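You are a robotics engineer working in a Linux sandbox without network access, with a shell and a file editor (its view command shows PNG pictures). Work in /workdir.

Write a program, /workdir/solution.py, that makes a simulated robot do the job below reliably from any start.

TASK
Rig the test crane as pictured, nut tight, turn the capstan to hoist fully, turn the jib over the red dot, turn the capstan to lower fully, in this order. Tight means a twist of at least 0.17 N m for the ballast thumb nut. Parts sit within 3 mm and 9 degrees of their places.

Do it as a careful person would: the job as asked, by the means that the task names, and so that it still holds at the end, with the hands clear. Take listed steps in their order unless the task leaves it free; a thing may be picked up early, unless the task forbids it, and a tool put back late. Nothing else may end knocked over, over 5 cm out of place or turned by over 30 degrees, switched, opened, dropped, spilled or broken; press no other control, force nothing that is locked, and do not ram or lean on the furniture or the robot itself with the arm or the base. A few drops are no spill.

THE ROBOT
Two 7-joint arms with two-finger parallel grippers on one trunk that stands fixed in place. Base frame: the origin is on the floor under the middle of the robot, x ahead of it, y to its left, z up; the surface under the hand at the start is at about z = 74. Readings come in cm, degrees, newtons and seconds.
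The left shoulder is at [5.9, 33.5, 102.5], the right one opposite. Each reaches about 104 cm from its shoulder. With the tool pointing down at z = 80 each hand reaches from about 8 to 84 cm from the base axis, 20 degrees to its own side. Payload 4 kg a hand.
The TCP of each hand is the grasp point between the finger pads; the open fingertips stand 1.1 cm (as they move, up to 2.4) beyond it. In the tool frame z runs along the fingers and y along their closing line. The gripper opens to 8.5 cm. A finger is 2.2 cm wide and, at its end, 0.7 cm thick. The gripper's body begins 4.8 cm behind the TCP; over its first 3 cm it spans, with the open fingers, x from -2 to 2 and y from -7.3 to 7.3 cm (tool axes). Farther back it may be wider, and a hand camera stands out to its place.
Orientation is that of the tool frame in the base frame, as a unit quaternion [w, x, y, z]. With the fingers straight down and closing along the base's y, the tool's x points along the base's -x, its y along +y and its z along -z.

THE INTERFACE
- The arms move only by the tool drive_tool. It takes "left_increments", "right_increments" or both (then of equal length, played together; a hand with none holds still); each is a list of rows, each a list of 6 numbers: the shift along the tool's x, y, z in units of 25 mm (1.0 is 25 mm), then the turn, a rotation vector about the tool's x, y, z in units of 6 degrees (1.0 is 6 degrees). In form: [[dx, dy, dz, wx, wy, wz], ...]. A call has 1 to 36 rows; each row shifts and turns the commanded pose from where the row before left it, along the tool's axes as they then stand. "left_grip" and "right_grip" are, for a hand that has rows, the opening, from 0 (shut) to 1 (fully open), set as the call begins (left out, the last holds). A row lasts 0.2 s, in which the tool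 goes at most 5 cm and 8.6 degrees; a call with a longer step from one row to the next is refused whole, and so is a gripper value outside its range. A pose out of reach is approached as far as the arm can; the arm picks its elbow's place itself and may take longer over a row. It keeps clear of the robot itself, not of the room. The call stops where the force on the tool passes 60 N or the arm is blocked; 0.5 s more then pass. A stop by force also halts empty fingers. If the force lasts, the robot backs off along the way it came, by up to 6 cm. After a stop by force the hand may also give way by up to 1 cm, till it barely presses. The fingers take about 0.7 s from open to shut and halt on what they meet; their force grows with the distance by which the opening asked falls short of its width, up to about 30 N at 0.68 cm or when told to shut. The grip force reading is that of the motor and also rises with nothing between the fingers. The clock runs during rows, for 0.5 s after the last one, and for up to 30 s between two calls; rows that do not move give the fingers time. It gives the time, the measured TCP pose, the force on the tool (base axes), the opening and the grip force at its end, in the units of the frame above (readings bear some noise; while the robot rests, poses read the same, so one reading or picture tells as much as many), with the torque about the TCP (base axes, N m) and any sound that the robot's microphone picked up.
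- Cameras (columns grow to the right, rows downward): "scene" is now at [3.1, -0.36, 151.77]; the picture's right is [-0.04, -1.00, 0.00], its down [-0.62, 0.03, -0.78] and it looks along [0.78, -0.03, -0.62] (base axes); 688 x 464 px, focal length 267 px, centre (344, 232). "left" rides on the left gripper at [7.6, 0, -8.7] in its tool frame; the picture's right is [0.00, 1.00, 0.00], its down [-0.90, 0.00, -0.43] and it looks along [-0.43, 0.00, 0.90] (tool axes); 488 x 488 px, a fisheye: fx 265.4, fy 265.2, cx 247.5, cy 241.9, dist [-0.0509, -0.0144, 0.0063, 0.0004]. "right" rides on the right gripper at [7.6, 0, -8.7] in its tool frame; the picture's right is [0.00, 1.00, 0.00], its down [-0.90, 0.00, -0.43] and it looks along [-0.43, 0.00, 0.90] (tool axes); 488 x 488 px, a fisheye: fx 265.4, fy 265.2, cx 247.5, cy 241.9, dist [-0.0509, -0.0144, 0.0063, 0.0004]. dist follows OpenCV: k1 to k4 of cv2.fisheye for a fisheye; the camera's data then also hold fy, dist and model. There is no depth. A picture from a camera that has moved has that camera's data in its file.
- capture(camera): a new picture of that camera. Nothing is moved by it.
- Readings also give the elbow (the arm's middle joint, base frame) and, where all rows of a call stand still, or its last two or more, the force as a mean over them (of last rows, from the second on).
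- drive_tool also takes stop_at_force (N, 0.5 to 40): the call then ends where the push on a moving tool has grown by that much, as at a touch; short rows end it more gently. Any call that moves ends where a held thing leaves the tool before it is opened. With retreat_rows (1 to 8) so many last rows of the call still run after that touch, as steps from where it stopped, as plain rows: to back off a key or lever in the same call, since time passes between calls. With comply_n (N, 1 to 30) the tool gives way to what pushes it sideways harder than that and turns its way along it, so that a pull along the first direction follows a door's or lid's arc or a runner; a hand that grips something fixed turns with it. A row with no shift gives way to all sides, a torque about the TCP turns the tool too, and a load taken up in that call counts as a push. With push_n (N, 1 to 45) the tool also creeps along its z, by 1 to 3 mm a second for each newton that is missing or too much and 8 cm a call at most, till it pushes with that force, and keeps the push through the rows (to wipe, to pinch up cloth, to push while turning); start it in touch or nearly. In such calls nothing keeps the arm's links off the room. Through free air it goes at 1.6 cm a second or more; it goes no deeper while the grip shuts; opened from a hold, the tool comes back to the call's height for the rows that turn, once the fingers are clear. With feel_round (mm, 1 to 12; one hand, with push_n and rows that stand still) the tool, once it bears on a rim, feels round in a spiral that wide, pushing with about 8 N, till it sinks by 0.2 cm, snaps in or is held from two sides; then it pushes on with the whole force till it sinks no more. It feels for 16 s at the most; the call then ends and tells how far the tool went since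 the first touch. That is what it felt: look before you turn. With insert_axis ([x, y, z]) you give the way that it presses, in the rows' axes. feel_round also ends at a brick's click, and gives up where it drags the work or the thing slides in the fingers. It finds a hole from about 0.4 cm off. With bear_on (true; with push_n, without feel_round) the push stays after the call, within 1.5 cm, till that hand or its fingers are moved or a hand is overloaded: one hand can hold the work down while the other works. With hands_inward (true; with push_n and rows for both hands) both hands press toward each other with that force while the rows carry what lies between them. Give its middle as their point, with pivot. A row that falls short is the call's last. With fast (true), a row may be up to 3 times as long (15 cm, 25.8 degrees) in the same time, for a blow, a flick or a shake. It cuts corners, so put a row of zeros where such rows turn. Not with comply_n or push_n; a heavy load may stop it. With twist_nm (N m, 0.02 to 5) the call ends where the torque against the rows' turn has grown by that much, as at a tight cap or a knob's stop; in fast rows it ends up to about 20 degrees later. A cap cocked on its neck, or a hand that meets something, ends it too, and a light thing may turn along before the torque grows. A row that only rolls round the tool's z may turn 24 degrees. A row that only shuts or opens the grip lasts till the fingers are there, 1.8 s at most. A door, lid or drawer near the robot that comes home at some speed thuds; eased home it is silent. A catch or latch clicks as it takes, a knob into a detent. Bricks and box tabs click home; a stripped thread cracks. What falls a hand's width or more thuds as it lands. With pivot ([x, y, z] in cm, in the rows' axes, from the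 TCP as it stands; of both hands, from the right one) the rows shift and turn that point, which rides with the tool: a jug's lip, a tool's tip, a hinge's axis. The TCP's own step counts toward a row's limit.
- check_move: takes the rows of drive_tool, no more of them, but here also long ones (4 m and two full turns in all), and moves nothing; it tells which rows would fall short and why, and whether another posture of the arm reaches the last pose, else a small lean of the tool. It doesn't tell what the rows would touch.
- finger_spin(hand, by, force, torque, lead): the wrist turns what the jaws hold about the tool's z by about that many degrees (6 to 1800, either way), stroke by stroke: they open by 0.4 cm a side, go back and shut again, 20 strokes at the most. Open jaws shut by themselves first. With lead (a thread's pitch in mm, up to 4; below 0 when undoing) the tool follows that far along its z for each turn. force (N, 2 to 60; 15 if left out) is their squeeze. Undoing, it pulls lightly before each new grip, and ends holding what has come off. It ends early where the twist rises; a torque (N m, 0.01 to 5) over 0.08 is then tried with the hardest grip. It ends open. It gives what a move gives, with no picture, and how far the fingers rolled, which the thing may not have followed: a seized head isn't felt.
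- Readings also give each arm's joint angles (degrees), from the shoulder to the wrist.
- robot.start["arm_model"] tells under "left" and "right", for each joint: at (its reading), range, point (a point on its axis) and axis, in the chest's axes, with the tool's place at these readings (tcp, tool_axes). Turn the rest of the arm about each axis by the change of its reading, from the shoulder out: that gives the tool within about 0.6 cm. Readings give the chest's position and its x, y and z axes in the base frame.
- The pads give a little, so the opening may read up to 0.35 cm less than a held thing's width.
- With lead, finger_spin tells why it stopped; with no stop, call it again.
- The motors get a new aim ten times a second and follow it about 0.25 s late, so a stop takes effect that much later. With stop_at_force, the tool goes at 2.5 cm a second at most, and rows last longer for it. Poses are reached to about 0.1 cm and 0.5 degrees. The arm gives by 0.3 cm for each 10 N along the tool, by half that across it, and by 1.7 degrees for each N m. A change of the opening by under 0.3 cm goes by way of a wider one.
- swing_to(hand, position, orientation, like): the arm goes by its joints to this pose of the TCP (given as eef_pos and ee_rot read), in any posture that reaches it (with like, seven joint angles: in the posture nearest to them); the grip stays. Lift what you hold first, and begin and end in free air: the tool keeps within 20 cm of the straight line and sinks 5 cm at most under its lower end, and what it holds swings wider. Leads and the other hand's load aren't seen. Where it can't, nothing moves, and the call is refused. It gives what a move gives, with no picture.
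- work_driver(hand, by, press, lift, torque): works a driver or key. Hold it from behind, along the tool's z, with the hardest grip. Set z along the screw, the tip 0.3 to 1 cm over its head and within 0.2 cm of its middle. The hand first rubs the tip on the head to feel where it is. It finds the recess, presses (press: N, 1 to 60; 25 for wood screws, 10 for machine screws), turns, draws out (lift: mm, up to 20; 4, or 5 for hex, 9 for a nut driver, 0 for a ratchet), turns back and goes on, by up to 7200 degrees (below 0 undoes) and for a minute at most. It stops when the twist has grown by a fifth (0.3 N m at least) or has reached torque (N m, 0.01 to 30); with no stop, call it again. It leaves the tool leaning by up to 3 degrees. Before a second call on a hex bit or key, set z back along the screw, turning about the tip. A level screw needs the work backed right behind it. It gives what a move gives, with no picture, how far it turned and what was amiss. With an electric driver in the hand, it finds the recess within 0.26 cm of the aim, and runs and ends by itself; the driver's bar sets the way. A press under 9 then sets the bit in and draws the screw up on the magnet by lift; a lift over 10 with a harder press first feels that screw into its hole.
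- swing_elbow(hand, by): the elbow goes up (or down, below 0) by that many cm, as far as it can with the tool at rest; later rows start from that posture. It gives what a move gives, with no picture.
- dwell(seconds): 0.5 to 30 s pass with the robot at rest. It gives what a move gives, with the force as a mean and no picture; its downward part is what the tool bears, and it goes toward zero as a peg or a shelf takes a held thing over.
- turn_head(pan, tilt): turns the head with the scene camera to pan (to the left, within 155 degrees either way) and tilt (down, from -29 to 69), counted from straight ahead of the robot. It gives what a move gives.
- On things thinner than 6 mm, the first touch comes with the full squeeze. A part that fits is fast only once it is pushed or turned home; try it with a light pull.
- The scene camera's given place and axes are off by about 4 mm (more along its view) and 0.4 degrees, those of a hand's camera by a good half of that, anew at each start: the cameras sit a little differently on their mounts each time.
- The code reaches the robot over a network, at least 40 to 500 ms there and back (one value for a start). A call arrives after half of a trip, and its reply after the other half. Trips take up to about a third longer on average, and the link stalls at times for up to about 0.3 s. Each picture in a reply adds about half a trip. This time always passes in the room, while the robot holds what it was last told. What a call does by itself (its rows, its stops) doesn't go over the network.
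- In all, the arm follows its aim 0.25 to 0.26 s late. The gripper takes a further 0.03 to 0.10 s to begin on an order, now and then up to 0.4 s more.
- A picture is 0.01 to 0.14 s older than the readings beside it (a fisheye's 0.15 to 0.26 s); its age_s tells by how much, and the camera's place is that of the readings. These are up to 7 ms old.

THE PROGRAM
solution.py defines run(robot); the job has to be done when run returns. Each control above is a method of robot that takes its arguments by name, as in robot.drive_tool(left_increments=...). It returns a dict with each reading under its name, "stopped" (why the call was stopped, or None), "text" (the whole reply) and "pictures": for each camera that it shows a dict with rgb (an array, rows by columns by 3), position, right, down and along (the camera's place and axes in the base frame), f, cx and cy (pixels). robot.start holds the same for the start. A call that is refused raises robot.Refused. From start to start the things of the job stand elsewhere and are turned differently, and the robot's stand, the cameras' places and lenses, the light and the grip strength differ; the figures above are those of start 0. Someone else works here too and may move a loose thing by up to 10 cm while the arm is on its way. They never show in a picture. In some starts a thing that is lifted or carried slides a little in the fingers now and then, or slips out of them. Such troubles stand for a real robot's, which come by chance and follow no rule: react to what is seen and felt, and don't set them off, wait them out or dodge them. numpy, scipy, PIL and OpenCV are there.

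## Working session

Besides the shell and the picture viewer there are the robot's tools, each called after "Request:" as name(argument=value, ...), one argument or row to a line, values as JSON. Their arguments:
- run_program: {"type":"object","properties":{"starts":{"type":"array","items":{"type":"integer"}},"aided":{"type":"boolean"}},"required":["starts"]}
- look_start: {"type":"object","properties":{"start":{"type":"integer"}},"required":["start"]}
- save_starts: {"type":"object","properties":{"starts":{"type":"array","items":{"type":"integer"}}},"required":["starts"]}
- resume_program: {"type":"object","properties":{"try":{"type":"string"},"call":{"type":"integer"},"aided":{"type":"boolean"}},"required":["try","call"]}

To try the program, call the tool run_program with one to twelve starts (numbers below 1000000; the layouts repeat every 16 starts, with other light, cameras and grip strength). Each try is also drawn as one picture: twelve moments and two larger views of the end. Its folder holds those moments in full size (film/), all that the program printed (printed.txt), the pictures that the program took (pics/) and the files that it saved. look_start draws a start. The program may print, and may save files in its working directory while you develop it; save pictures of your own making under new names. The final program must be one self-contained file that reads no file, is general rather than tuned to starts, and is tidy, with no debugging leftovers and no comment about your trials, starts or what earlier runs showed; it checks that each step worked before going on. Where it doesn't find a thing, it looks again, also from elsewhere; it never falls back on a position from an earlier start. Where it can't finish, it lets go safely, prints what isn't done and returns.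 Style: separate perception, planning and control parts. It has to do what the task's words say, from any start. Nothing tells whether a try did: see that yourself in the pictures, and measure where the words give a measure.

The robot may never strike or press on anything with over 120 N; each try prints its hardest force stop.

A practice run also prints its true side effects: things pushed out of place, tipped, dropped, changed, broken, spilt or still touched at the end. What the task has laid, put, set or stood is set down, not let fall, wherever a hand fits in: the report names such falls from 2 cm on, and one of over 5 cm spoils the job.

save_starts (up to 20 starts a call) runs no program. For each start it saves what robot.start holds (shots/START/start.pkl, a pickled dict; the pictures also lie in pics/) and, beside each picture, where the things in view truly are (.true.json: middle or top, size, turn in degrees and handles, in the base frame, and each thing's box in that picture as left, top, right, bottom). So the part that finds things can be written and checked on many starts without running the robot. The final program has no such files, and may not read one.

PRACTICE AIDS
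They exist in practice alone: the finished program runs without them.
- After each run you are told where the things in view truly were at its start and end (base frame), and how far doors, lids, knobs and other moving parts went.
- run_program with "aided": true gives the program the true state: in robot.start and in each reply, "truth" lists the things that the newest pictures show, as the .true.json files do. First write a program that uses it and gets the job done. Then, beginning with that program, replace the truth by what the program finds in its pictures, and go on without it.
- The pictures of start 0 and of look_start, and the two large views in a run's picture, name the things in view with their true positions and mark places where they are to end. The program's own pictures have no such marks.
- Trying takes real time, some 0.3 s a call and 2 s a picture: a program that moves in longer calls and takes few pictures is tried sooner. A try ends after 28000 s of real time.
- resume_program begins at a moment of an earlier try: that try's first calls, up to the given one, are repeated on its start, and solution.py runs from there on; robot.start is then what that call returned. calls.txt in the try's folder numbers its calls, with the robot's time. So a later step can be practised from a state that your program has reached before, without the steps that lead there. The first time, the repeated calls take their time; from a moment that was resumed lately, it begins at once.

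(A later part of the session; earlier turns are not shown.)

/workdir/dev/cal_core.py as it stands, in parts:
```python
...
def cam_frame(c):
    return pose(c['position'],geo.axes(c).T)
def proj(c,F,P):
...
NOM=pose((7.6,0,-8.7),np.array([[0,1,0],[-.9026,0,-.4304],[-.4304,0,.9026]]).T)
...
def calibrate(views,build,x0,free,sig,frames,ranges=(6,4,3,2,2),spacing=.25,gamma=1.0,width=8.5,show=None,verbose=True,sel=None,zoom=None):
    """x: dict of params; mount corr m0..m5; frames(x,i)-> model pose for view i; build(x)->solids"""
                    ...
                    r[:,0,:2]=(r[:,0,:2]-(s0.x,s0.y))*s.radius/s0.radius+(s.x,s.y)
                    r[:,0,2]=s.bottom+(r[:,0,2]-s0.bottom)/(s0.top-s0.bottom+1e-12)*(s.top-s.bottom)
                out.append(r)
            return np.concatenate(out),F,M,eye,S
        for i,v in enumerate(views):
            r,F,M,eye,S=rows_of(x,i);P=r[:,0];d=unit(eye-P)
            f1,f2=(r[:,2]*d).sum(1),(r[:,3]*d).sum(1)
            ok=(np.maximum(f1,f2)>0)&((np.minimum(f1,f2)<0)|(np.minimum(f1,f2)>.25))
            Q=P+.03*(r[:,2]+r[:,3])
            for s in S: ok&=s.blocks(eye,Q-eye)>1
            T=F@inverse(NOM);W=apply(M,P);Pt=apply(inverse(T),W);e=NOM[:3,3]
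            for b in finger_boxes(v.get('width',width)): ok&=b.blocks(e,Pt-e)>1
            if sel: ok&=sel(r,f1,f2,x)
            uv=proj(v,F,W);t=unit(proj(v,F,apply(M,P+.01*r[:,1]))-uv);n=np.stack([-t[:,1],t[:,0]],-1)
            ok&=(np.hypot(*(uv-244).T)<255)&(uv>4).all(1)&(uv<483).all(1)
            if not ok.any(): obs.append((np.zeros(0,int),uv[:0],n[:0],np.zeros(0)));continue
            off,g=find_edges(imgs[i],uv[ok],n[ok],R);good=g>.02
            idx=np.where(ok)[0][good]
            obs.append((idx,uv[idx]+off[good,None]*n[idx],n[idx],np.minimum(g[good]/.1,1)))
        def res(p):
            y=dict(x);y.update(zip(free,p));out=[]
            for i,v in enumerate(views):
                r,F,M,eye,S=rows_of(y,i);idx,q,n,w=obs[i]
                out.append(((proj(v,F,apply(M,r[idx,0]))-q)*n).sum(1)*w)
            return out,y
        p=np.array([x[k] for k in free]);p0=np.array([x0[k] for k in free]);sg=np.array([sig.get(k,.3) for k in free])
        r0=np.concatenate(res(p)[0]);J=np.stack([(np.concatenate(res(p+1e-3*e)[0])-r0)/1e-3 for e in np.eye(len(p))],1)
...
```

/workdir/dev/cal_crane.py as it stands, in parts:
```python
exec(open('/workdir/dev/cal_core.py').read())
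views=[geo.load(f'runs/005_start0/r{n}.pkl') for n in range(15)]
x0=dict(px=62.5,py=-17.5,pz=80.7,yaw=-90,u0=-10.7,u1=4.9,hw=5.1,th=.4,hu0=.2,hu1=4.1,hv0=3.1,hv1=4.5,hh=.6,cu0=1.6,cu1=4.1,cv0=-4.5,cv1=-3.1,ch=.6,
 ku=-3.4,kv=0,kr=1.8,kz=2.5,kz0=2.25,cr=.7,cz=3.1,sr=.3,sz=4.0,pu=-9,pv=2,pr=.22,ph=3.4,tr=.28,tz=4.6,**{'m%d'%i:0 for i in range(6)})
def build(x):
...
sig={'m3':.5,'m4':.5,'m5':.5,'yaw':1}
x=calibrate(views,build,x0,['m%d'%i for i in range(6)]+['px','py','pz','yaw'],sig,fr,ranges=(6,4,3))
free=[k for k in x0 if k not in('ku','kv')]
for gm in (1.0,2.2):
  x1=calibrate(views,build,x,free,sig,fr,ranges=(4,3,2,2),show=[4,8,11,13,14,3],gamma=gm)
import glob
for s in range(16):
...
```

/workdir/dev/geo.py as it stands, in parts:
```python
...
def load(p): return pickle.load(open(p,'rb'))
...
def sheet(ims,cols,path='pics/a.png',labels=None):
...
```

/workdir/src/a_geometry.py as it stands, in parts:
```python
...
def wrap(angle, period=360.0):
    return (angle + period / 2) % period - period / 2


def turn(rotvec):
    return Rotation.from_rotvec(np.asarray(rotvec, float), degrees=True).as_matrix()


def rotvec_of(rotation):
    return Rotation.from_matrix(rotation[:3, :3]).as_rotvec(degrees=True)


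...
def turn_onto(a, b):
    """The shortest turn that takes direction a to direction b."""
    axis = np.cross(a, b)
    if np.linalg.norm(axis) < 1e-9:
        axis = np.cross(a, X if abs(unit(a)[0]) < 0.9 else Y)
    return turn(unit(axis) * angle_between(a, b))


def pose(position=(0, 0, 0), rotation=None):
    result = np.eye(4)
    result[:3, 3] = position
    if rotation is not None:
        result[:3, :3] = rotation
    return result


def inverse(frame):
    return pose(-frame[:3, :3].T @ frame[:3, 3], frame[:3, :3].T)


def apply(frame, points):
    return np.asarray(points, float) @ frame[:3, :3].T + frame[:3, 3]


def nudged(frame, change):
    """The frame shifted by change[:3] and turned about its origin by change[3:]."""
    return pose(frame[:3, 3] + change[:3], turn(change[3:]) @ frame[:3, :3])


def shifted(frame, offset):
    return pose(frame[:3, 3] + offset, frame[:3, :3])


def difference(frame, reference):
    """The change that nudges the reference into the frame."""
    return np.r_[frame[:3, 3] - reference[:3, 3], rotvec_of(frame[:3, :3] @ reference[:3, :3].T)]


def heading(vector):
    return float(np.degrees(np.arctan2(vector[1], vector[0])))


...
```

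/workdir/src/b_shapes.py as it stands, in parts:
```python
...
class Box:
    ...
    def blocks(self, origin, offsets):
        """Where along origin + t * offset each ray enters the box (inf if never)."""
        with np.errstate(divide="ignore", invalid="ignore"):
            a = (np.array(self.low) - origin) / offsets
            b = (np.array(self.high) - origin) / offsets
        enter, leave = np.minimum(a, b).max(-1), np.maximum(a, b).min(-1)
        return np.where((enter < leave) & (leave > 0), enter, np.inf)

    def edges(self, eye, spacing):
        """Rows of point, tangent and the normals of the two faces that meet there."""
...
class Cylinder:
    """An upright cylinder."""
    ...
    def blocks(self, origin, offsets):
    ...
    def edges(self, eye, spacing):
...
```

View /workdir/pics/a.png

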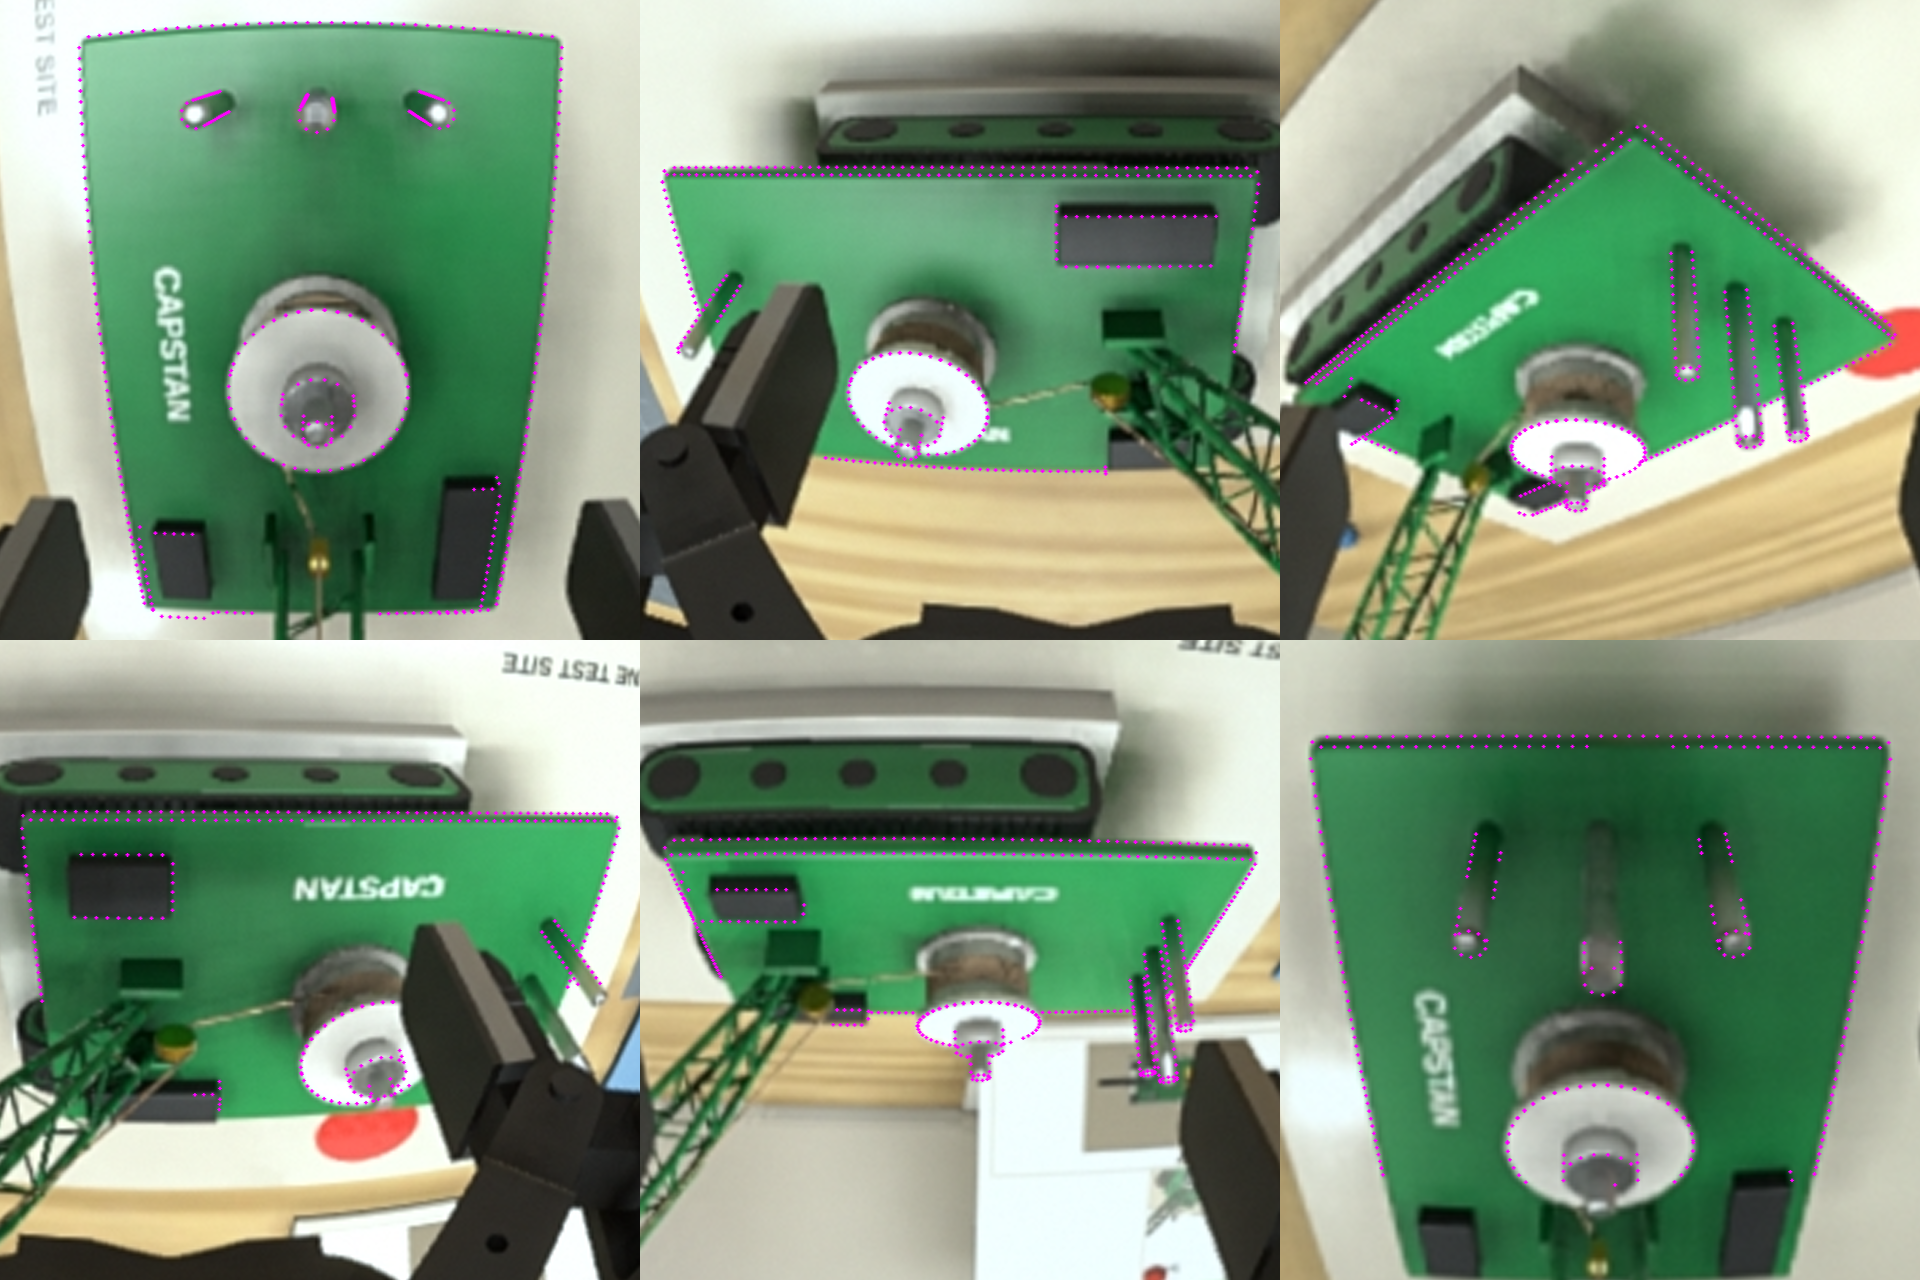

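```bash
cd /workdir; python3 - <<'E'
import re
s=open('dev/cal_core.py').read()
s=s.replace("""            Q=P+.03*(r[:,2]+r[:,3])
            for s in S: ok&=s.blocks(eye,Q-eye)>1
""","""            Q=P+.06*d
            own=np.concatenate([np.full(len(s.edges(eye,spacing)),k) for k,s in enumerate(ref) if s.outlined])
            for k,s in enumerate(S): ok&=(s.blocks(eye,Q-eye)>1)|(own==k)
""").replace("good=g>.02","good=g>.008").replace("np.minimum(g[good]/.1,1)","np.minimum(g[good]/.04,1)")
open('dev/cal_core.py','w').write(s)
s=open('dev/cal_crane.py').read()
s=s[:s.index('import glob')].replace("(1.0,2.2)","(1.0,)").replace("hh=.6","hh=.7").replace("ch=.6","ch=.7").replace("kz=2.5,kz0=2.25","kz=2.57,kz0=2.3").replace("cz=3.1","cz=3.3").replace("sz=4.0","sz=4.1").replace("tz=4.6","tz=4.4")
s+='''
for l in open('runs/005_start0/printed.txt'):
    m=re.match(r'r(\\d+) \\[(.*?)\\]',l)
    if m:
        v=views[int(m[1])];T=cam_frame(v)@inverse(NOM);d=T[:3,3]-np.array(m[2].split(),float)
        print(m[1],'base',d.round(2),'tool',(T[:3,:3].T@d).round(2))
'''
open('dev/cal_crane.py','w').write('import re\n'+s)
E
python3 dev/cal_crane.py
```

```text
median res per view [0.61, 0.45, 0.44, 0.45, 0.58, 0.54, 0.37, 0.43, 0.52, 0.59, 0.45, 0.51, 0.51, 0.71, 0.49]
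{'m0': -0.072, 'm1': 0.015, 'm2': 0.3, 'm3': -0.127, 'm4': 0.356, 'm5': -0.083, 'px': 62.541, 'py': -17.448, 'pz': 80.663, 'yaw': -90.199}
median res per view [0.27, 0.22, 0.23, 0.16, 0.23, 0.28, 0.25, 0.29, 0.31, 0.34, 0.24, 0.27, 0.27, 0.29, 0.28]
{'px': 62.559, 'py': -17.415, 'pz': 80.709, 'yaw': -90.075, 'u0': -10.641, 'u1': 4.941, 'hw': 5.155, 'th': 0.482, 'hu0': 0.118, 'hu1': 4.261, 'hv0': 3.107, 'hv1': 4.466, 'hh': 0.739, 'cu0': 1.529, 'cu1': 4.313, 'cv0': -4.357, 'cv1': -3.007, 'ch': 0.719, 'kr': 1.798, 'kz': 2.558, 'kz0': 2.536, 'cr': 0.684, 'cz': 3.277, 'sr': 0.265, 'sz': 4.121, 'pu': -8.976, 'pv': 1.991, 'pr': 0.227, 'ph': 3.478, 'tr': 0.26, 'tz': 4.374, 'm0': -0.073, 'm1': -0.049, 'm2': 0.231, 'm3': -0.34, 'm4': 0.356, 'm5': -0.157}
0 base [0.11 0.09 0.09] tool [-0.1   0.09 -0.09]
1 base [0.1  0.08 0.11] tool [-0.01  0.13 -0.11]
2 base [0.05 0.07 0.1 ] tool [ 0.07  0.05 -0.1 ]
3 base [0.05 0.08 0.08] tool [ 0.08  0.05 -0.08]
4 base [0.06 0.07 0.08] tool [ 0.07  0.06 -0.08]
5 base [0.07 0.08 0.03] tool [ 0.09  0.07 -0.  ]
6 base [0.05 0.07 0.11] tool [ 0.08 -0.01 -0.11]
7 base [0.05 0.1  0.11] tool [ 0.05 -0.1  -0.11]
8 base [0.03 0.08 0.06] tool [ 0.04 -0.08 -0.06]
9 base [0.04 0.11 0.05] tool [ 0.06 -0.11 -0.04]
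10 base [0.09 0.05 0.08] tool [ 0.05  0.09 -0.08]
11 base [0.08 0.08 0.1 ] tool [-0.04  0.11 -0.09]
12 base [0.11 0.09 0.09] tool [-0.11  0.09 -0.09]
13 base [0.12 0.13 0.08] tool [-0.12  0.13 -0.08]
14 base [0.13 0.1  0.09] tool [-0.16  0.1  -0.  ]
```

View /workdir/pics/a.png

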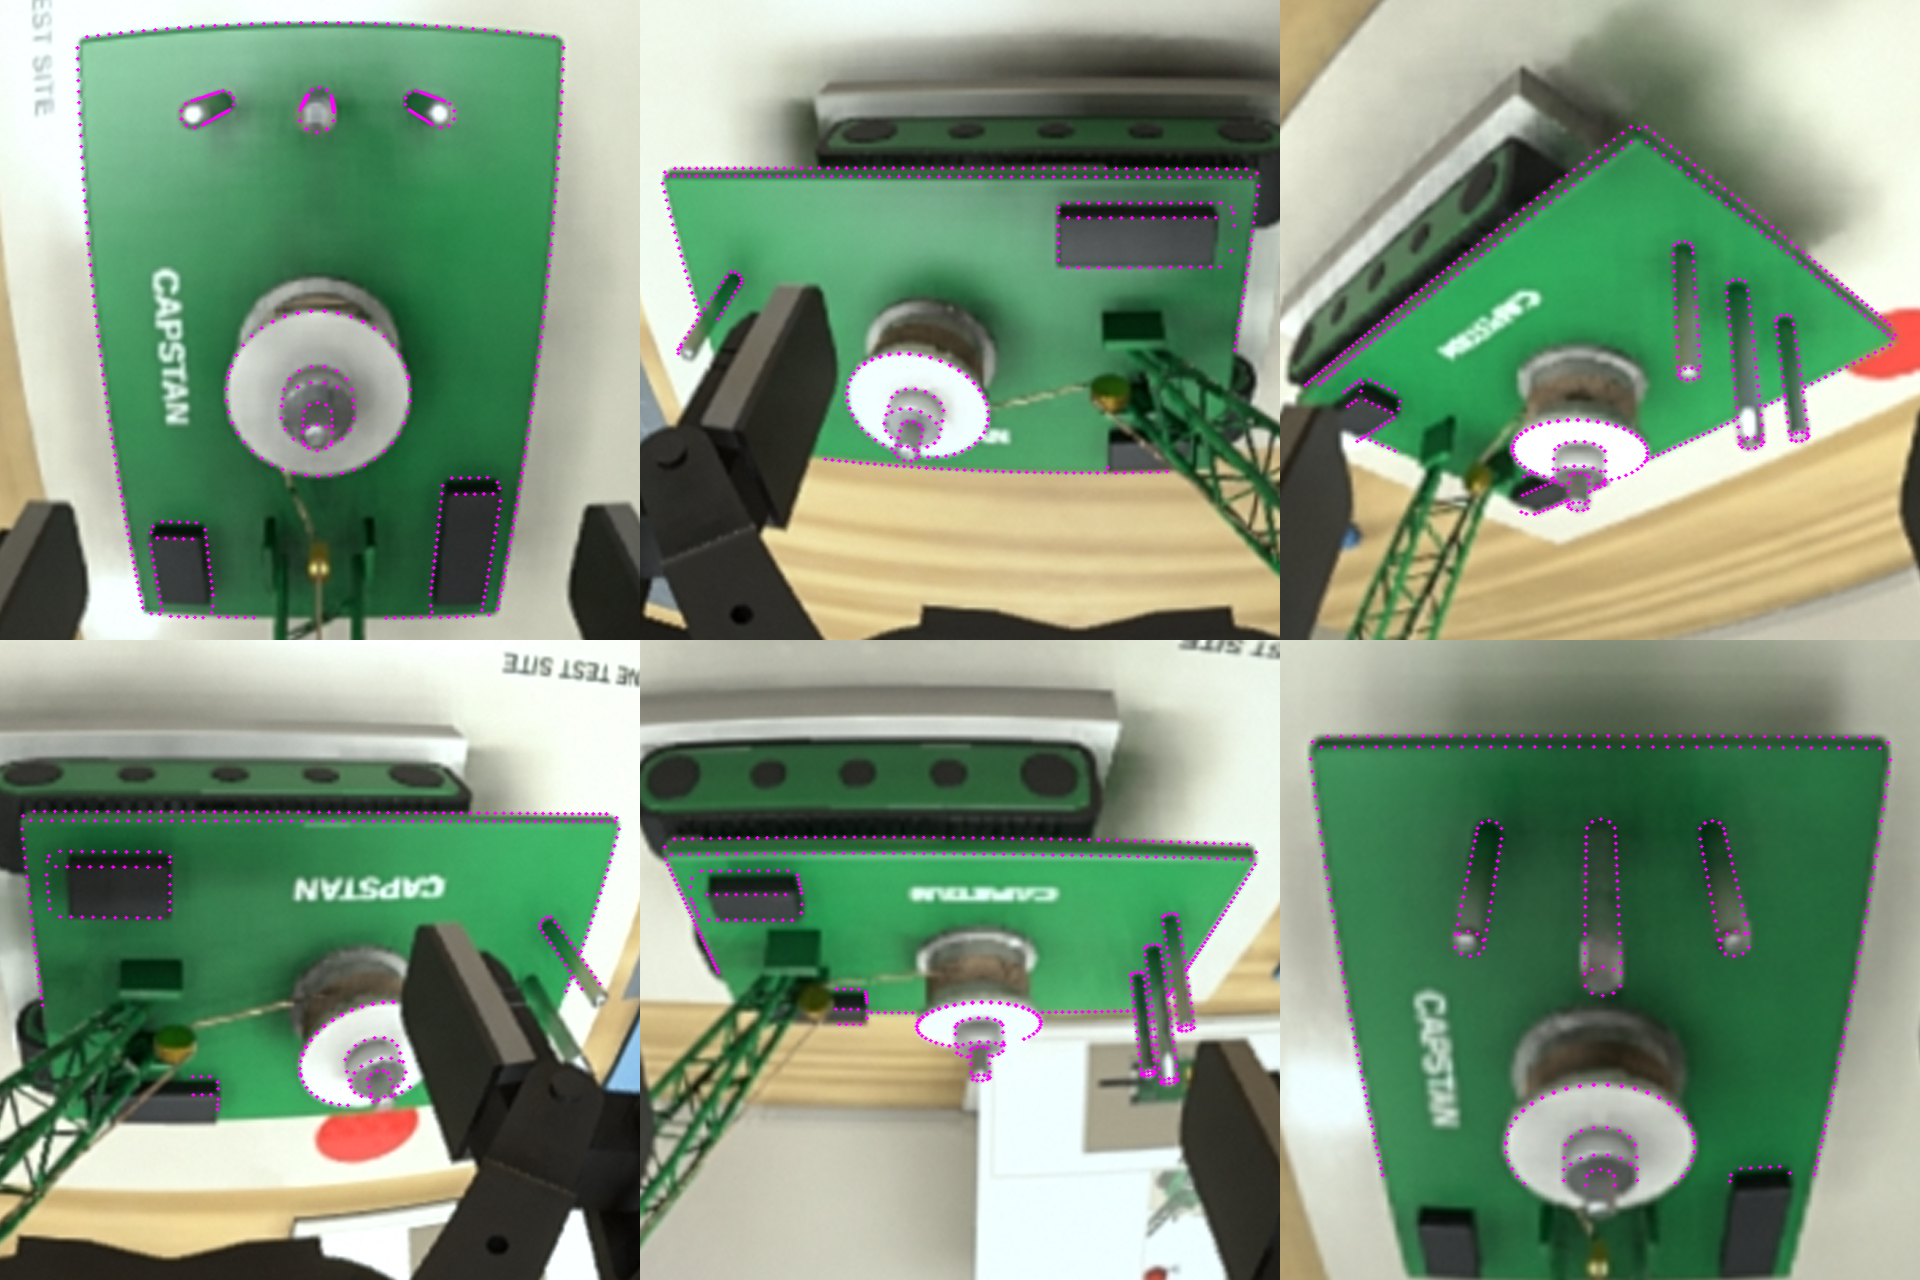

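```bash
cd /workdir; sed -i 's/hu1=4.1/hu1=3.85/; s/cu1=4.1/cu1=3.85/' dev/cal_crane.py; python3 dev/cal_crane.py | head -4 | tail -1
cat > dev/cal_parts.py <<'E'
exec(open('/workdir/dev/cal_core.py').read())
L=lambda n:geo.load(f'runs/004_start0/{n}.pkl')
def fix(v):
    v['position']=v['position']-np.array([.07,.09,.09]);return v
src=open('dev/cal_crane.py').read()
exec(src[src.index('x0=dict'):src.index('x=calibrate')])
x0.update({'u0': -10.641, 'u1': 4.941, 'hw': 5.155, 'th': 0.482,'kz':2.56,'kz0':2.5,'hu0':.12,'cu0':1.53,'cv0':-4.36,'cv1':-3.0,'pu':-8.98,'ph':3.48})
x=calibrate([fix(L(n)) for n in ['k0','k1','k2','k3','k4']],build,x0,['m%d'%i for i in range(6)]+['pz'],sig,fr,ranges=(6,4,3,2))
m={'m%d'%i:x['m%d'%i] for i in range(6)}
fr=lambda x,i:pose((x['px'],x['py'],x['pz']),turn(Z*x['yaw']))
sig={'yaw':2}
ims=[]
def go(names,build,x0,fixed=()):
    x0={**x0,**m};V=[fix(L(n)) for n in names]
    x=calibrate(V,build,x0,['px','py','yaw'],sig,fr,ranges=(5,3),spacing=.15,verbose=False)
    x=calibrate(V,build,x,[k for k in x0 if k not in m and k not in fixed],sig,fr,ranges=(3,2,2),spacing=.15,show=[0,1,2],zoom=320)
    ims.append(np.array(geo.Image.open('pics/a.png'))[:,:960])
go(['hood0','hood1','hood2'],lambda x:[Box((-x['a'],-x['b'],0),(x['a'],x['b'],x['h'])),Cylinder(x['u'],x['v'],x['h'],x['t'],x['r']),Box((x['l0'],-x['lv'],x['h']),(x['l1'],x['lv'],x['h']+.01))],dict(px=77.4,py=23.6,pz=74.6,yaw=-2,a=2.5,b=1.3,h=2.5,u=1.3,v=0,t=3.2,r=.25,l0=-2.05,l1=-.35,lv=.9),('pz',))
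go(['cab0','cab1','cab2','nut2','k0'],lambda x:[Box((-x['a'],-x['b'],0),(x['a'],x['b'],x['h'])),Box((x['r0'],-x['rb'],x['h']),(x['r1'],x['rb'],x['t'])),Box((x['l0'],-x['lv'],x['t']),(x['l1'],x['lv'],x['t']+.01)),Box((x['w0'],-x['b']-.02,x['wz0']),(x['w1'],x['b']+.02,x['wz1']))],dict(px=54.3,py=23.8,pz=74.6,yaw=-95,a=1.8,b=1.25,h=3.7,r0=-1.95,r1=1.95,rb=1.35,t=3.9,l0=.55,l1=1.65,lv=.9,w0=-.2,w1=1.5,wz0=1.9,wz1=3.4),('pz',))
go(['nut0','nut1','nut2'],lambda x:[Cylinder(0,0,x['z0'],x['h'],x['r']),Cylinder(0,0,x['h'],x['h']+.005,x['hr'])],dict(px=54.7,py=16.5,pz=74.6,yaw=0,z0=.4,h=1.5,r=1.2,hr=.28),('pz','yaw'))
go(['knob0','knob1','knob2'],lambda x:[Cylinder(0,0,0,x['h'],x['r'])],dict(px=50.2,py=8.2,pz=74.0,yaw=0,h=1.8,r=1.48),('pz','yaw'))
go(['stack0','stack1','stack2'],lambda x:[Cylinder(0,0,0,x['h'],x['r']),Cylinder(0,0,x['h2'],x['t'],x['r2'])],dict(px=67.6,py=17,pz=74.6,yaw=0,h=2.6,r=.64,h2=2.85,t=3.8,r2=.28),('pz','yaw'))
go(['cab0','cab1','stack1','cab2','stack0','stack2','nut0','k0'],lambda x:[Box((-x['a'],-x['b'],0),(x['a'],x['b'],x['h']))]+[Cylinder(0,v,x['h'],x['h']+.005,r) for v,r in[(0,x['r']),(x['v'],x['r2']),(-x['v'],x['r2'])]],dict(px=61.4,py=22.7,pz=74.6,yaw=-125,a=1.5,b=2.9,h=1.2,r=.33,r2=.28,v=2),('pz',))
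geo.sheet(ims,2)
E
python3 dev/cal_parts.py
```

```text
{'px': 62.559, 'py': -17.415, 'pz': 80.708, 'yaw': -90.078, 'u0': -10.641, 'u1': 4.941, 'hw': 5.155, 'th': 0.48, 'hu0': 0.118, 'hu1': 3.854, 'hv0': 3.103, 'hv1': 4.466, 'hh': 0.739, 'cu0': 1.53, 'cu1': 3.856, 'cv0': -4.356, 'cv1': -3.0, 'ch': 0.722, 'kr': 1.798, 'kz': 2.56, 'kz0': 2.537, 'cr': 0.684, 'cz': 3.28, 'sr': 0.265, 'sz': 4.122, 'pu': -8.976, 'pv': 1.991, 'pr': 0.226, 'ph': 3.477, 'tr': 0.259, 'tz': 4.376, 'm0': -0.072, 'm1': -0.044, 'm2': 0.231, 'm3': -0.326, 'm4': 0.353, 'm5': -0.155}
median res per view [0.21, 0.4, 0.28, 0.3, 0.35]
{'m0': 0.016, 'm1': 0.327, 'm2': 0.038, 'm3': -0.073, 'm4': 0.066, 'm5': 0.057, 'pz': 80.719}
median res per view [0.23, 0.25, 0.27]
{'px': 77.417, 'py': 23.585, 'yaw': -1.921, 'a': 2.44, 'b': 1.238, 'h': 2.447, 'u': 1.238, 'v': -0.026, 't': 3.183, 'r': 0.264, 'l0': -2.051, 'l1': -0.224, 'lv': 0.856}
median res per view [1.44, 0.24, 0.41, 0.47, 0.29]
{'px': 54.275, 'py': 23.834, 'yaw': -94.191, 'a': 1.772, 'b': 1.262, 'h': 3.996, 'r0': -1.867, 'r1': 1.988, 'rb': 1.331, 't': 4.021, 'l0': 0.629, 'l1': 1.686, 'lv': 0.889, 'w0': -0.192, 'w1': 1.795, 'wz0': 2.106, 'wz1': 3.404}
median res per view [0.53, 0.23, 0.3]
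{'px': 54.714, 'py': 16.526, 'z0': 0.571, 'h': 1.556, 'r': 1.22, 'hr': 0.297}
median res per view [0.23, 0.71, 0.87]
{'px': 50.275, 'py': 8.188, 'h': 1.788, 'r': 1.46}
median res per view [0.32, 0.16, 1.22]
{'px': 67.691, 'py': 16.991, 'h': 2.622, 'r': 0.638, 'h2': 2.94, 't': 3.817, 'r2': 0.296}
median res per view [0.71, 0.47, 0.19, 0.28, 1.3, 0.43, 1.07, 0.14]
{'px': 61.4, 'py': 22.694, 'yaw': -125.377, 'a': 1.494, 'b': 2.866, 'h': 1.287, 'r': 0.343, 'r2': 0.294, 'v': 1.995}
```

View /workdir/pics/a.png

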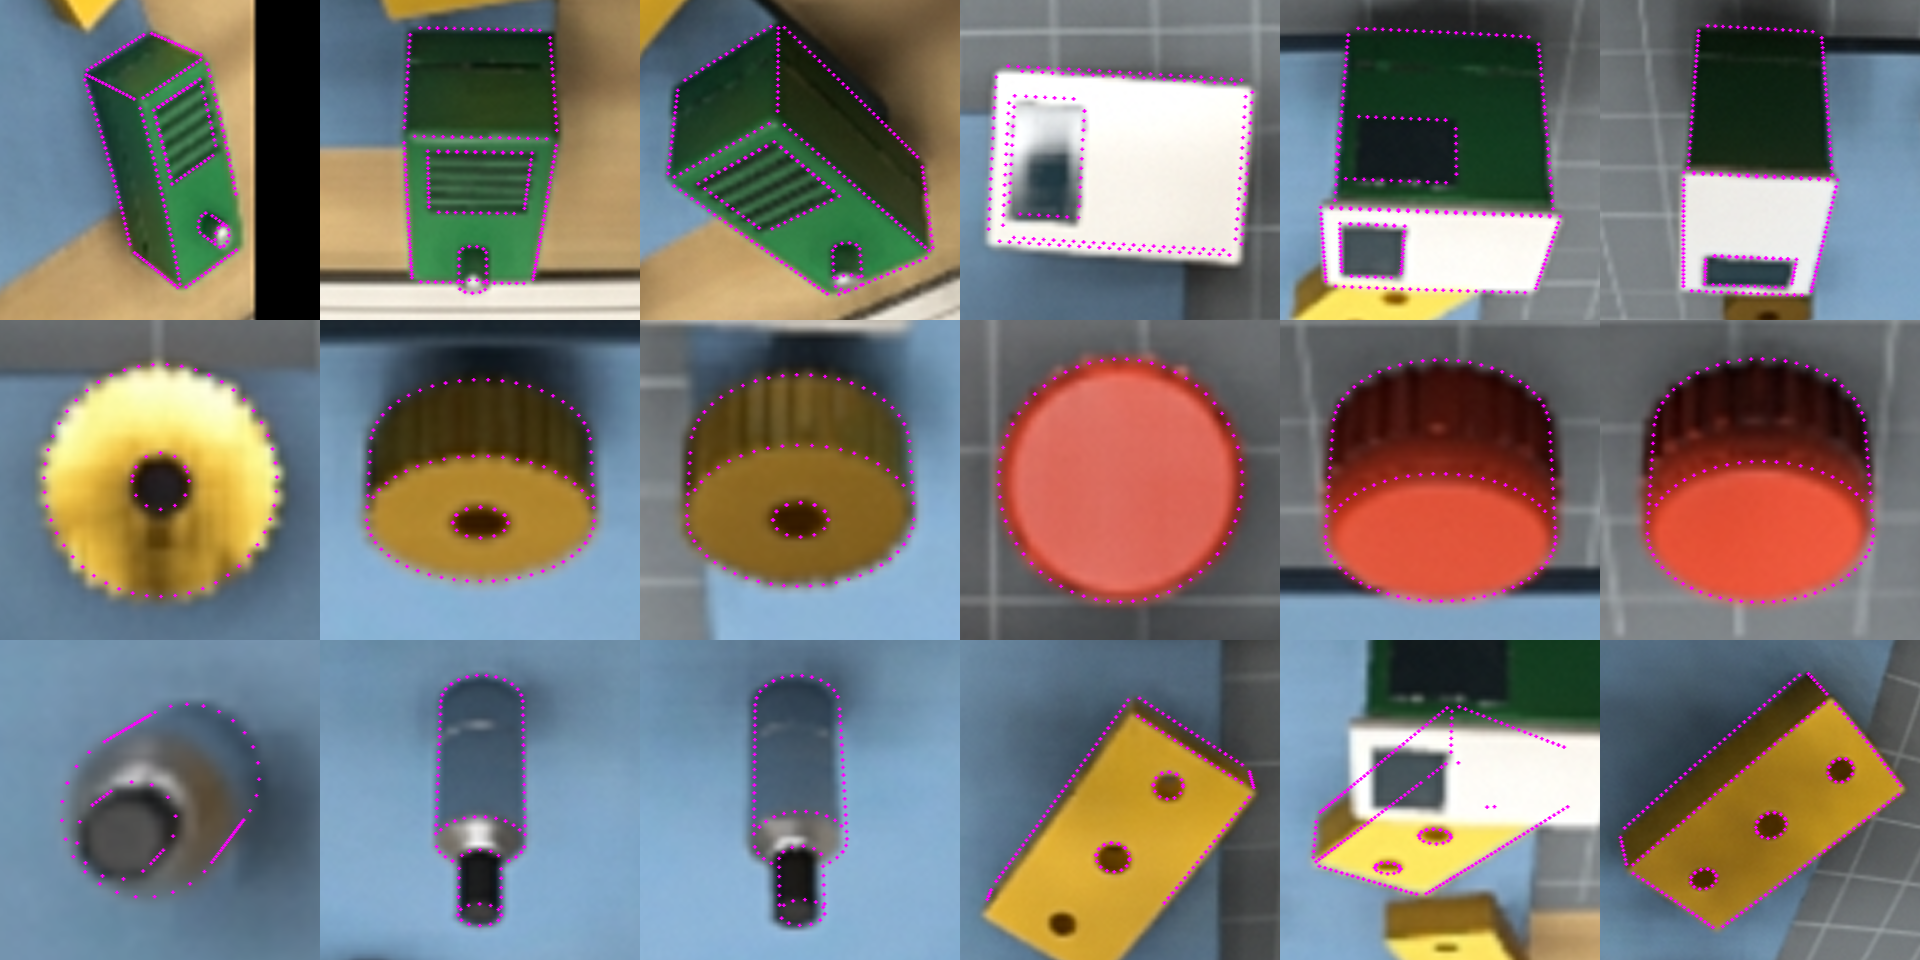

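```bash
cd /workdir; cat > dev/arm0.py <<'E'
import pickle, time
DOWN=np.diag([-1.,1,-1])
SH={'left':np.array([5.9,33.5,102.5]),'right':np.array([5.9,-33.5,102.5])}
def tool(p,yaw,tilt=(0,0,0)): return pose(p,turn(tilt)@turn(Z*yaw)@DOWN)
def tip(w): return min(2.39,1.07+np.sqrt(5.715**2-(w/2-.49)**2)-4.304)
class Bot:
    def __init__(s,robot):
        s.r=robot; s.last=robot.start; s.arms={h:Arm(s,h) for h in SH}; s.truth=robot.start.get('truth')
class Arm:
    def __init__(s,b,h):
        s.b=b;s.h=h;s.aim=s.now()
    def now(s):
        q=s.b.last[s.h+'_ee_rot'];return pose(s.b.last[s.h+'_eef_pos'],Rotation.from_quat(list(q[1:])+[q[0]]).as_matrix())
    def split(s,T):
        sw=turn_onto(-Z,T[:3,2]);yaw=heading(-(sw.T@T[:3,0]));az=heading(T[:3,3]-SH[s.h])
        mid=az+(168 if s.h=='left' else -168)
        return np.r_[T[:3,3],rotvec_of(sw),mid+wrap(yaw-mid)]
    def rows(s,Ts,step=4.5,rstep=8.0):
        out=[];cur=s.aim
        for T in Ts:
            a,b=s.split(cur),s.split(T)
            n=max(1,int(np.ceil(max(np.linalg.norm((b-a)[:3])/step,(np.linalg.norm((b-a)[3:]))/rstep))))
            for i in range(1,n+1):
                c=a+(b-a)*i/n;N=tool(c[:3],c[6],c[3:6]);d=inverse(cur)@N
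                out.append([float(v) for v in np.r_[d[:3,3]/2.5,rotvec_of(d)/6]]);cur=N
        return out
    def show(s,tag,T=None):
        L=s.b.last;h=s.h;N=s.now()
        extra=[l for l in L['text'].split('\n') if not l.startswith(('left_','right_','chest','head pan','clock','left joints','right joints','truth'))]
        print('%.1f'%L['clock'],h[0],tag,N[:3,3].round(2),'err',difference(N,T if T is not None else s.aim).round(2).tolist(),'F',L[h+'_contact_force'],'M',L[h+'_wrist_torque'],'w',L[h+'_gripper_width'],'j7',L[h+'_joint angles'][6],'|'.join(extra)[:400])
    def drive(s,rows,width=None,**k):
        for i in range(0,len(rows),36):
            a={s.h+'_increments':rows[i:i+36]}
            if width is not None: a[s.h+'_grip']=float(np.clip(width/8.5,0,1))
            s.b.last=s.b.r.drive_tool(**a,**k)
            if s.b.last['stopped']: break
        return s.b.last
    def go(s,*Ts,width=None,step=4.5,rstep=8,hold=0,tag='go',**k):
        s.drive(s.rows(Ts,step,rstep)+[[0]*6]*hold,width,**k)
        s.aim=Ts[-1]; s.show(tag)
        if s.b.last['stopped'] or np.linalg.norm(s.now()[:3,3]-s.aim[:3,3])>.8: s.aim=s.now()
        return s.b.last['stopped']
    def settle(s,T,tol=.04,n=5):
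        for i in range(n):
            e=difference(T,s.now())
            if np.linalg.norm(e[:2])<tol and np.linalg.norm(e[3:])<.6: break
            s.go(nudged(s.aim,e*np.array([1,1,0,1,1,1])*.8),tag='settle')
        s.show('settled',T)
    def grip(s,width):
        s.drive([[0]*6],width); s.show('grip')
    def push(s,n,rows=3,**k):
        s.drive([[0]*6]*rows,push_n=n,**k); s.show('push %s %s'%(n,k)); s.aim=s.now()
    def snap(s,name):
        r=s.b.r.capture(camera=s.h);d=dict(r['pictures'][s.h]);d['tool']=s.now();d['width']=s.b.last[s.h+'_gripper_width'];d['truth']=r.get('truth');s.b.truth=r.get('truth')
        pickle.dump(d,open(name+'.pkl','wb'));return d
def up(T,d): return shifted(T,Z*d)
E
cat > dev/e4.py <<'E'
def thing(b,name,near):
    t=b.truth['things'] if isinstance(b.truth,dict) else b.truth
    c=[x for x in t if x['name']==name]
    x=min(c,key=lambda x:np.linalg.norm(np.array(x['centre'][:2])-near[:2]));print('   truth',{k:v for k,v in x.items() if k in('name','centre','yaw','tilt')});return x
CR=pose((62.5,-17.5,80.68),turn(Z*-90))
STAGE=np.array([42.5,-5,74.0])
# name, where, yaw of the closing line, base z, width, clearance, target (u,v,z), tool yaw at the crane, lead-in
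JOBS=[('ballast slab',(70.3,23.1),-77,74.6,3.0,.2,(-9,0,0),-180,4.4),
('ballast slab',(61.4,22.7),-125,74.6,3.0,.2,(-9,0,1.2),-180,3.2),
('ballast slab',(78.9,13.3),43,74.5,3.0,.25,(-9,0,2.4),-180,2.0),
('ballast thumb nut',(54.7,16.5),0,74.6,2.4,.35,(-9,0,3.6),-90,.8),
('engine hood',(77.4,23.6),-2,74.6,4.95,.7,(2.0,3.8,0),-180,.75),
('exhaust stack',(67.6,17.0),0,74.6,1.28,1.0,(3.25,3.8,2.45),-180,.75),
('crane cab',(54.3,23.8),-95,74.6,3.6,1.5,(2.7,-3.7,0),0,.75),
('capstan knob',(50.2,8.2),0,74.0,3.0,.25,(-3.4,0,3.3),-90,.85)]
def relay(b,k):
    L,R=b.arms['left'],b.arms['right']
    name,xy,close,z0,w,cl,tg,ty,lead=JOBS[k]
    yaw=min([close-90+180*i for i in range(-2,4) if 20<close-90+180*i<300],key=lambda y:abs(y-(180 if k==2 else 90)))
    G=tool((*xy,z0+cl+tip(w)),yaw)
    if k in(2,4):
        ax=G[:3,1]*np.sign(G[1,1]); a=-14
        c=np.array([*xy,z0+.6+(.4 if k==2 else .9)]);Rr=turn(ax*a)@G[:3,:3]
        if k==4: Rr=turn(Y*-0)@G[:3,:3]
        if k==2:
            Rr=turn(Y*-10)@G[:3,:3]
        G=pose(c-Rr[:,2]*(tip(w)-(.55 if k==2 else .8)),Rr)
    L.go(up(G,7),width=w+2.2,hold=1); L.snap('L%d_over'%k)
    L.go(G,step=3); L.grip(0); L.go(up(G,5)); L.snap('L%d_held'%k)
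    part=pose((*xy,z0),turn(Z*close)); 
    if k==2: part=pose((*xy,z0),turn(Y*10)@turn(Z*close))
    H=inverse(G)@part
    S=pose(STAGE,turn(Z*-90))@inverse(H)
    if name in('ballast thumb nut','exhaust stack','capstan knob'): S=tool((*STAGE[:2],G[2,3]-z0+74),90)
    L.go(up(S,3)); L.go(up(S,-.6),step=.4,stop_at_force=3); L.grip(w+1.8)
    L.go(up(L.aim,8),tool((48,28,95),L.split(L.aim)[6]))
def pick(b,k):
    L,R=b.arms['left'],b.arms['right']
    name,xy,close,z0,w,cl,tg,ty,lead=JOBS[k]
    G=tool((*STAGE[:2],74+cl+tip(w)),ty)
    R.go(up(G,14),up(G,4),width=w+2.2,hold=1); R.snap('R%d_over'%k)
    t=thing(b,name,STAGE)
    dy=wrap(t['yaw']+90,180) if name in('ballast slab','engine hood','crane cab') else 0
    G=tool((*t['centre'][:2],74+cl+tip(w)),ty+dy)
    R.go(G,step=2); R.settle(G); R.grip(0); off=R.now()[:3,3]-G[:3,3]; R.go(up(G,14)); R.snap('R%d_held'%k)
    T=tool(apply(CR,tg)+Z*(cl+tip(w)+off[2]),ty)
    R.go(up(T,lead+4),up(T,lead+.4),hold=1); R.settle(T); R.snap('R%d_hover'%k); thing(b,name,T[:3,3])
    return T
def insert(b,k,T):
    R=b.arms['right'];name,xy,close,z0,w,cl,tg,ty,lead=JOBS[k]
    for i in range(3):
        goal=R.aim.copy();goal[2,3]=T[2,3]-.4
        R.go(goal,step=.3,stop_at_force=5); R.show('vs target',T)
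        if R.now()[2,3]-T[2,3]<.3: break
        R.snap('R%d_stuck%d'%(k,i)); thing(b,name,T[:3,3])
        R.push(12,feel_round=3); R.show('vs target',T)
        if R.now()[2,3]-T[2,3]<.3: break
def release(b,k):
    R=b.arms['right'];name,xy,close,z0,w,cl,tg,ty,lead=JOBS[k]
    R.grip(w+1.2); R.go(up(R.aim,lead+3),hold=1); R.snap('R%d_done'%k); thing(b,name,R.aim[:3,3])
    R.go(up(R.aim,3),tool((48,-24,96),-150))
def run(robot):
    b=Bot(robot);L,R=b.arms['left'],b.arms['right']
    R.go(tool((46,-24,104),-150))
    for k in range(3):
        relay(b,k);T=pick(b,k);insert(b,k,T);release(b,k)
    relay(b,3);T=pick(b,3)
E
cat src/a_geometry.py dev/arm0.py dev/e4.py > solution.py
```

```text
(no output)
```

Request:
run_program(
  starts=[0],
  aided=true,
)

```text
start 0: the program ran to its end; ended at 247 s after 138 calls; force stops 0; side effects: rig nut is still touched; picture: runs/006_start0/film.png
truly, at the start (base frame, cm): ballast slab middle [70.3, 23.1, 75.2], turned -77.0 degrees; ballast slab middle [78.9, 13.3, 75.1], turned 43.0 degrees; ballast slab middle [61.4, 22.7, 75.2], turned -125.0 degrees; ballast thumb nut middle [54.7, 16.5, 75.3], turned -48.0 degrees; engine hood middle [77.4, 23.6, 76.2], turned -2.0 degrees; exhaust stack middle [67.6, 17.0, 76.5], turned -147.0 degrees; crane cab middle [54.3, 23.8, 76.6], turned -95.0 degrees; capstan knob middle [50.2, 8.2, 74.9], turned -119.0 degrees; capstan middle [62.5, -14.1, 82.1], turned to -0.0 degrees (shut 0.0, open 300.0); jib middle [62.5, -18.4, 83.7], turned to 0.0 degrees (shut 0.0, open 170.0); hook block middle [62.5, -32.3, 80.0], slid to -0.0 (shut -0.1, open 8.2); crane test site middle [66.0, -17.5, 77.0], turned -90.0 degrees; crane parts board middle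 [66.0, 14.5, 74.7], turned -90.0 degrees; yellow duster middle [58.5, 55.8, 75.6]; blue club t-shirt middle [60.5, -51.5, 77.1]; blue bench towel middle [44.5, 59.0, 75.6]
truly, at the end (base frame, cm): ballast slab middle [62.4, -7.7, 81.3], turned -91.0 degrees; ballast slab middle [62.2, -10.3, 82.0], turned -91.0 degrees; ballast slab middle [43.6, -5.6, 74.6], turned -63.0 degrees; ballast thumb nut middle [62.5, -8.4, 87.1], turned -45.0 degrees; engine hood middle [77.4, 23.6, 76.2], turned -2.0 degrees; exhaust stack middle [67.6, 17.0, 76.5], turned -147.0 degrees; crane cab middle [54.3, 23.7, 76.6], turned -95.0 degrees; capstan knob middle [50.2, 8.2, 74.9], turned -119.0 degrees; capstan middle [62.4, -13.4, 82.1], turned to 0.1 degrees (shut 0.0, open 300.0); jib middle [62.5, -17.6, 83.7], turned to 1.1 degrees (shut 0.0, open 170.0); crane test site middle [66.0, -16.8, 77.0], turned -91.0 degrees; hook block middle [62.6, -31.6, 80.1], slid to 0.0 (shut -0.1, open 8.2); crane parts board middle [66.0, 14.5, 74.7], turned -90.0 degrees; yellow duster middle [58.5, 55.8, 75.6]; leaflet middle [94.1, 8.9, 87.3], turned -90.0 degrees; blue bench towel middle [44.5, 59.0, 75.6]
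truly, parts that move: capstan turns from 0 (shut) to 300 (open) degrees: -0 at the start, -0 to 0.1 on the way, 0.1 at the end; jib turns from 0 (shut) to 170 (open) degrees: 0 at the start, 0 to 1.7 on the way, 1.1 at the end; hook block slides from -1 (shut) to 82 (open) mm: -0 at the start, -0 to -0 on the way, 0 at the end; hoist rope turns from -60 (shut) to 60 (open) degrees: 0 at the start, 0 to 0 on the way, -0 at the end
ed pose now lies on the row's line, as far along as the tool got
227.5 l grip [42.37 -4.77 77.82] err [0.0, 0.0, -0.01, 0.0, 0.0, 0.0] F [0.6, -0.6, 0.3] M [-0.02, 0.0, 0.03] w 4.24 j7 43.3 
231.0 l go [48.12 27.96 95.14] err [0.12, -0.04, 0.14, -0.08, -0.08, -0.08] F [0.4, 0.6, 0.1] M [0.01, -0.02, -0.03] w 4.24 j7 84.0 
234.1 r go [42.16 -5.87 80.44] err [-0.34, -0.87, -0.3, -0.24, 0.41, 0.97] F [0.1, -0.2, -0.7] M [-0.03, 0.01, 0.0] w 4.61 j7 32.0 
   truth {'name': 'ballast thumb nut', 'centre': [42.4, -5.0, 75.9], 'yaw': -47.0, 'tilt': 0}
235.4 r go [42.62 -5.04 77.27] err [0.22, -0.04, 0.53, -0.49, -0.16, -0.0] F [-0.5, -5.8, 15.2] M [-0.1, 0.01, -0.01] w 4.77 j7 28.9 
236.2 r settle [42.6  -5.01 77.28] err [0.38, -0.04, 0.54, -0.47, -0.37, -0.16] F [0.7, -5.2, 13.8] M [-0.16, -0.12, 0.02] w 4.74 j7 28.9 
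237.1 r settle [42.58 -4.99 77.27] err [0.52, -0.03, 0.53, -0.62, -0.65, -0.45] F [1.7, -6.1, 13.8] M [-0.21, -0.18, -0.04] w 4.75 j7 28.6 
238.0 r settle [42.53 -4.95 77.28] err [0.61, 0.02, 0.54, -0.42, -0.91, -0.39] F [1.7, -4.6, 15.0] M [-0.14, -0.31, -0.02] w 4.75 j7 28.9 
239.2 r settle [42.37 -4.91 77.34] err [-0.06, 0.08, 0.06, 0.05, -0.18, 0.16] F [-0.9, 1.3, 2.3] M [0.02, 0.0, 0.0] w 4.61 j7 28.8 stopped in row 1 (right hand): the held thing left the tool; the commanded pose is now the measured one
240.1 r settle [42.37 -5.   77.36] err [-0.02, -0.02, 0.02, 0.06, -0.03, 0.13] F [0.1, 0.0, -0.1] M [-0.01, 0.0, 0.03] w 4.61 j7 29.2 
240.1 r settled [42.37 -5.   77.36] err [-0.03, 0.0, 0.62, 0.08, -0.08, 0.16] F [0.1, 0.0, -0.1] M [-0.01, 0.0, 0.03] w 4.61 j7 29.2 
241.4 r grip [42.39 -4.95 77.61] err [-0.0, 0.03, 0.27, 0.31, 0.21, 0.13] F [-1.0, -0.7, 6.2] M [0.0, -0.03, 0.0] w 2.33 j7 29.6 
242.7 r go [42.48 -5.29 90.38] err [0.08, -0.29, -0.36, 0.24, 0.41, 0.16] F [-0.5, -0.2, -1.1] M [-0.01, 0.03, 0.01] w 2.36 j7 36.5 
245.0 r go [62.76 -8.61 89.17] err [0.26, -0.11, 0.08, 0.24, 0.41, 0.16] F [-0.4, -0.5, -0.5] M [0.0, 0.0, -0.03] w 2.36 j7 55.0 
245.9 r settle [62.46 -8.45 89.13] err [0.17, -0.04, 0.04, -0.13, 0.16, -0.2] F [-0.2, -0.8, -1.2] M [0.03, -0.03, -0.02] w 2.36 j7 53.7 
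246.8 r settle [62.5  -8.49 89.02] err [0.18, -0.04, -0.07, 0.18, 0.11, 0.03] F [1.0, 0.1, -0.1] M [0.0, -0.01, -0.04] w 2.36 j7 54.4 
246.8 r settled [62.5  -8.49 89.02] err [0.0, 0.01, 1.13, 0.24, -0.08, 0.16] F [1.0, 0.1, -0.1] M [0.0, -0.01, -0.04] w 2.36 j7 54.4 
   truth {'name': 'ballast thumb nut', 'centre': [62.5, -8.4, 87.1], 'yaw': -45.0, 'tilt': 1}
```

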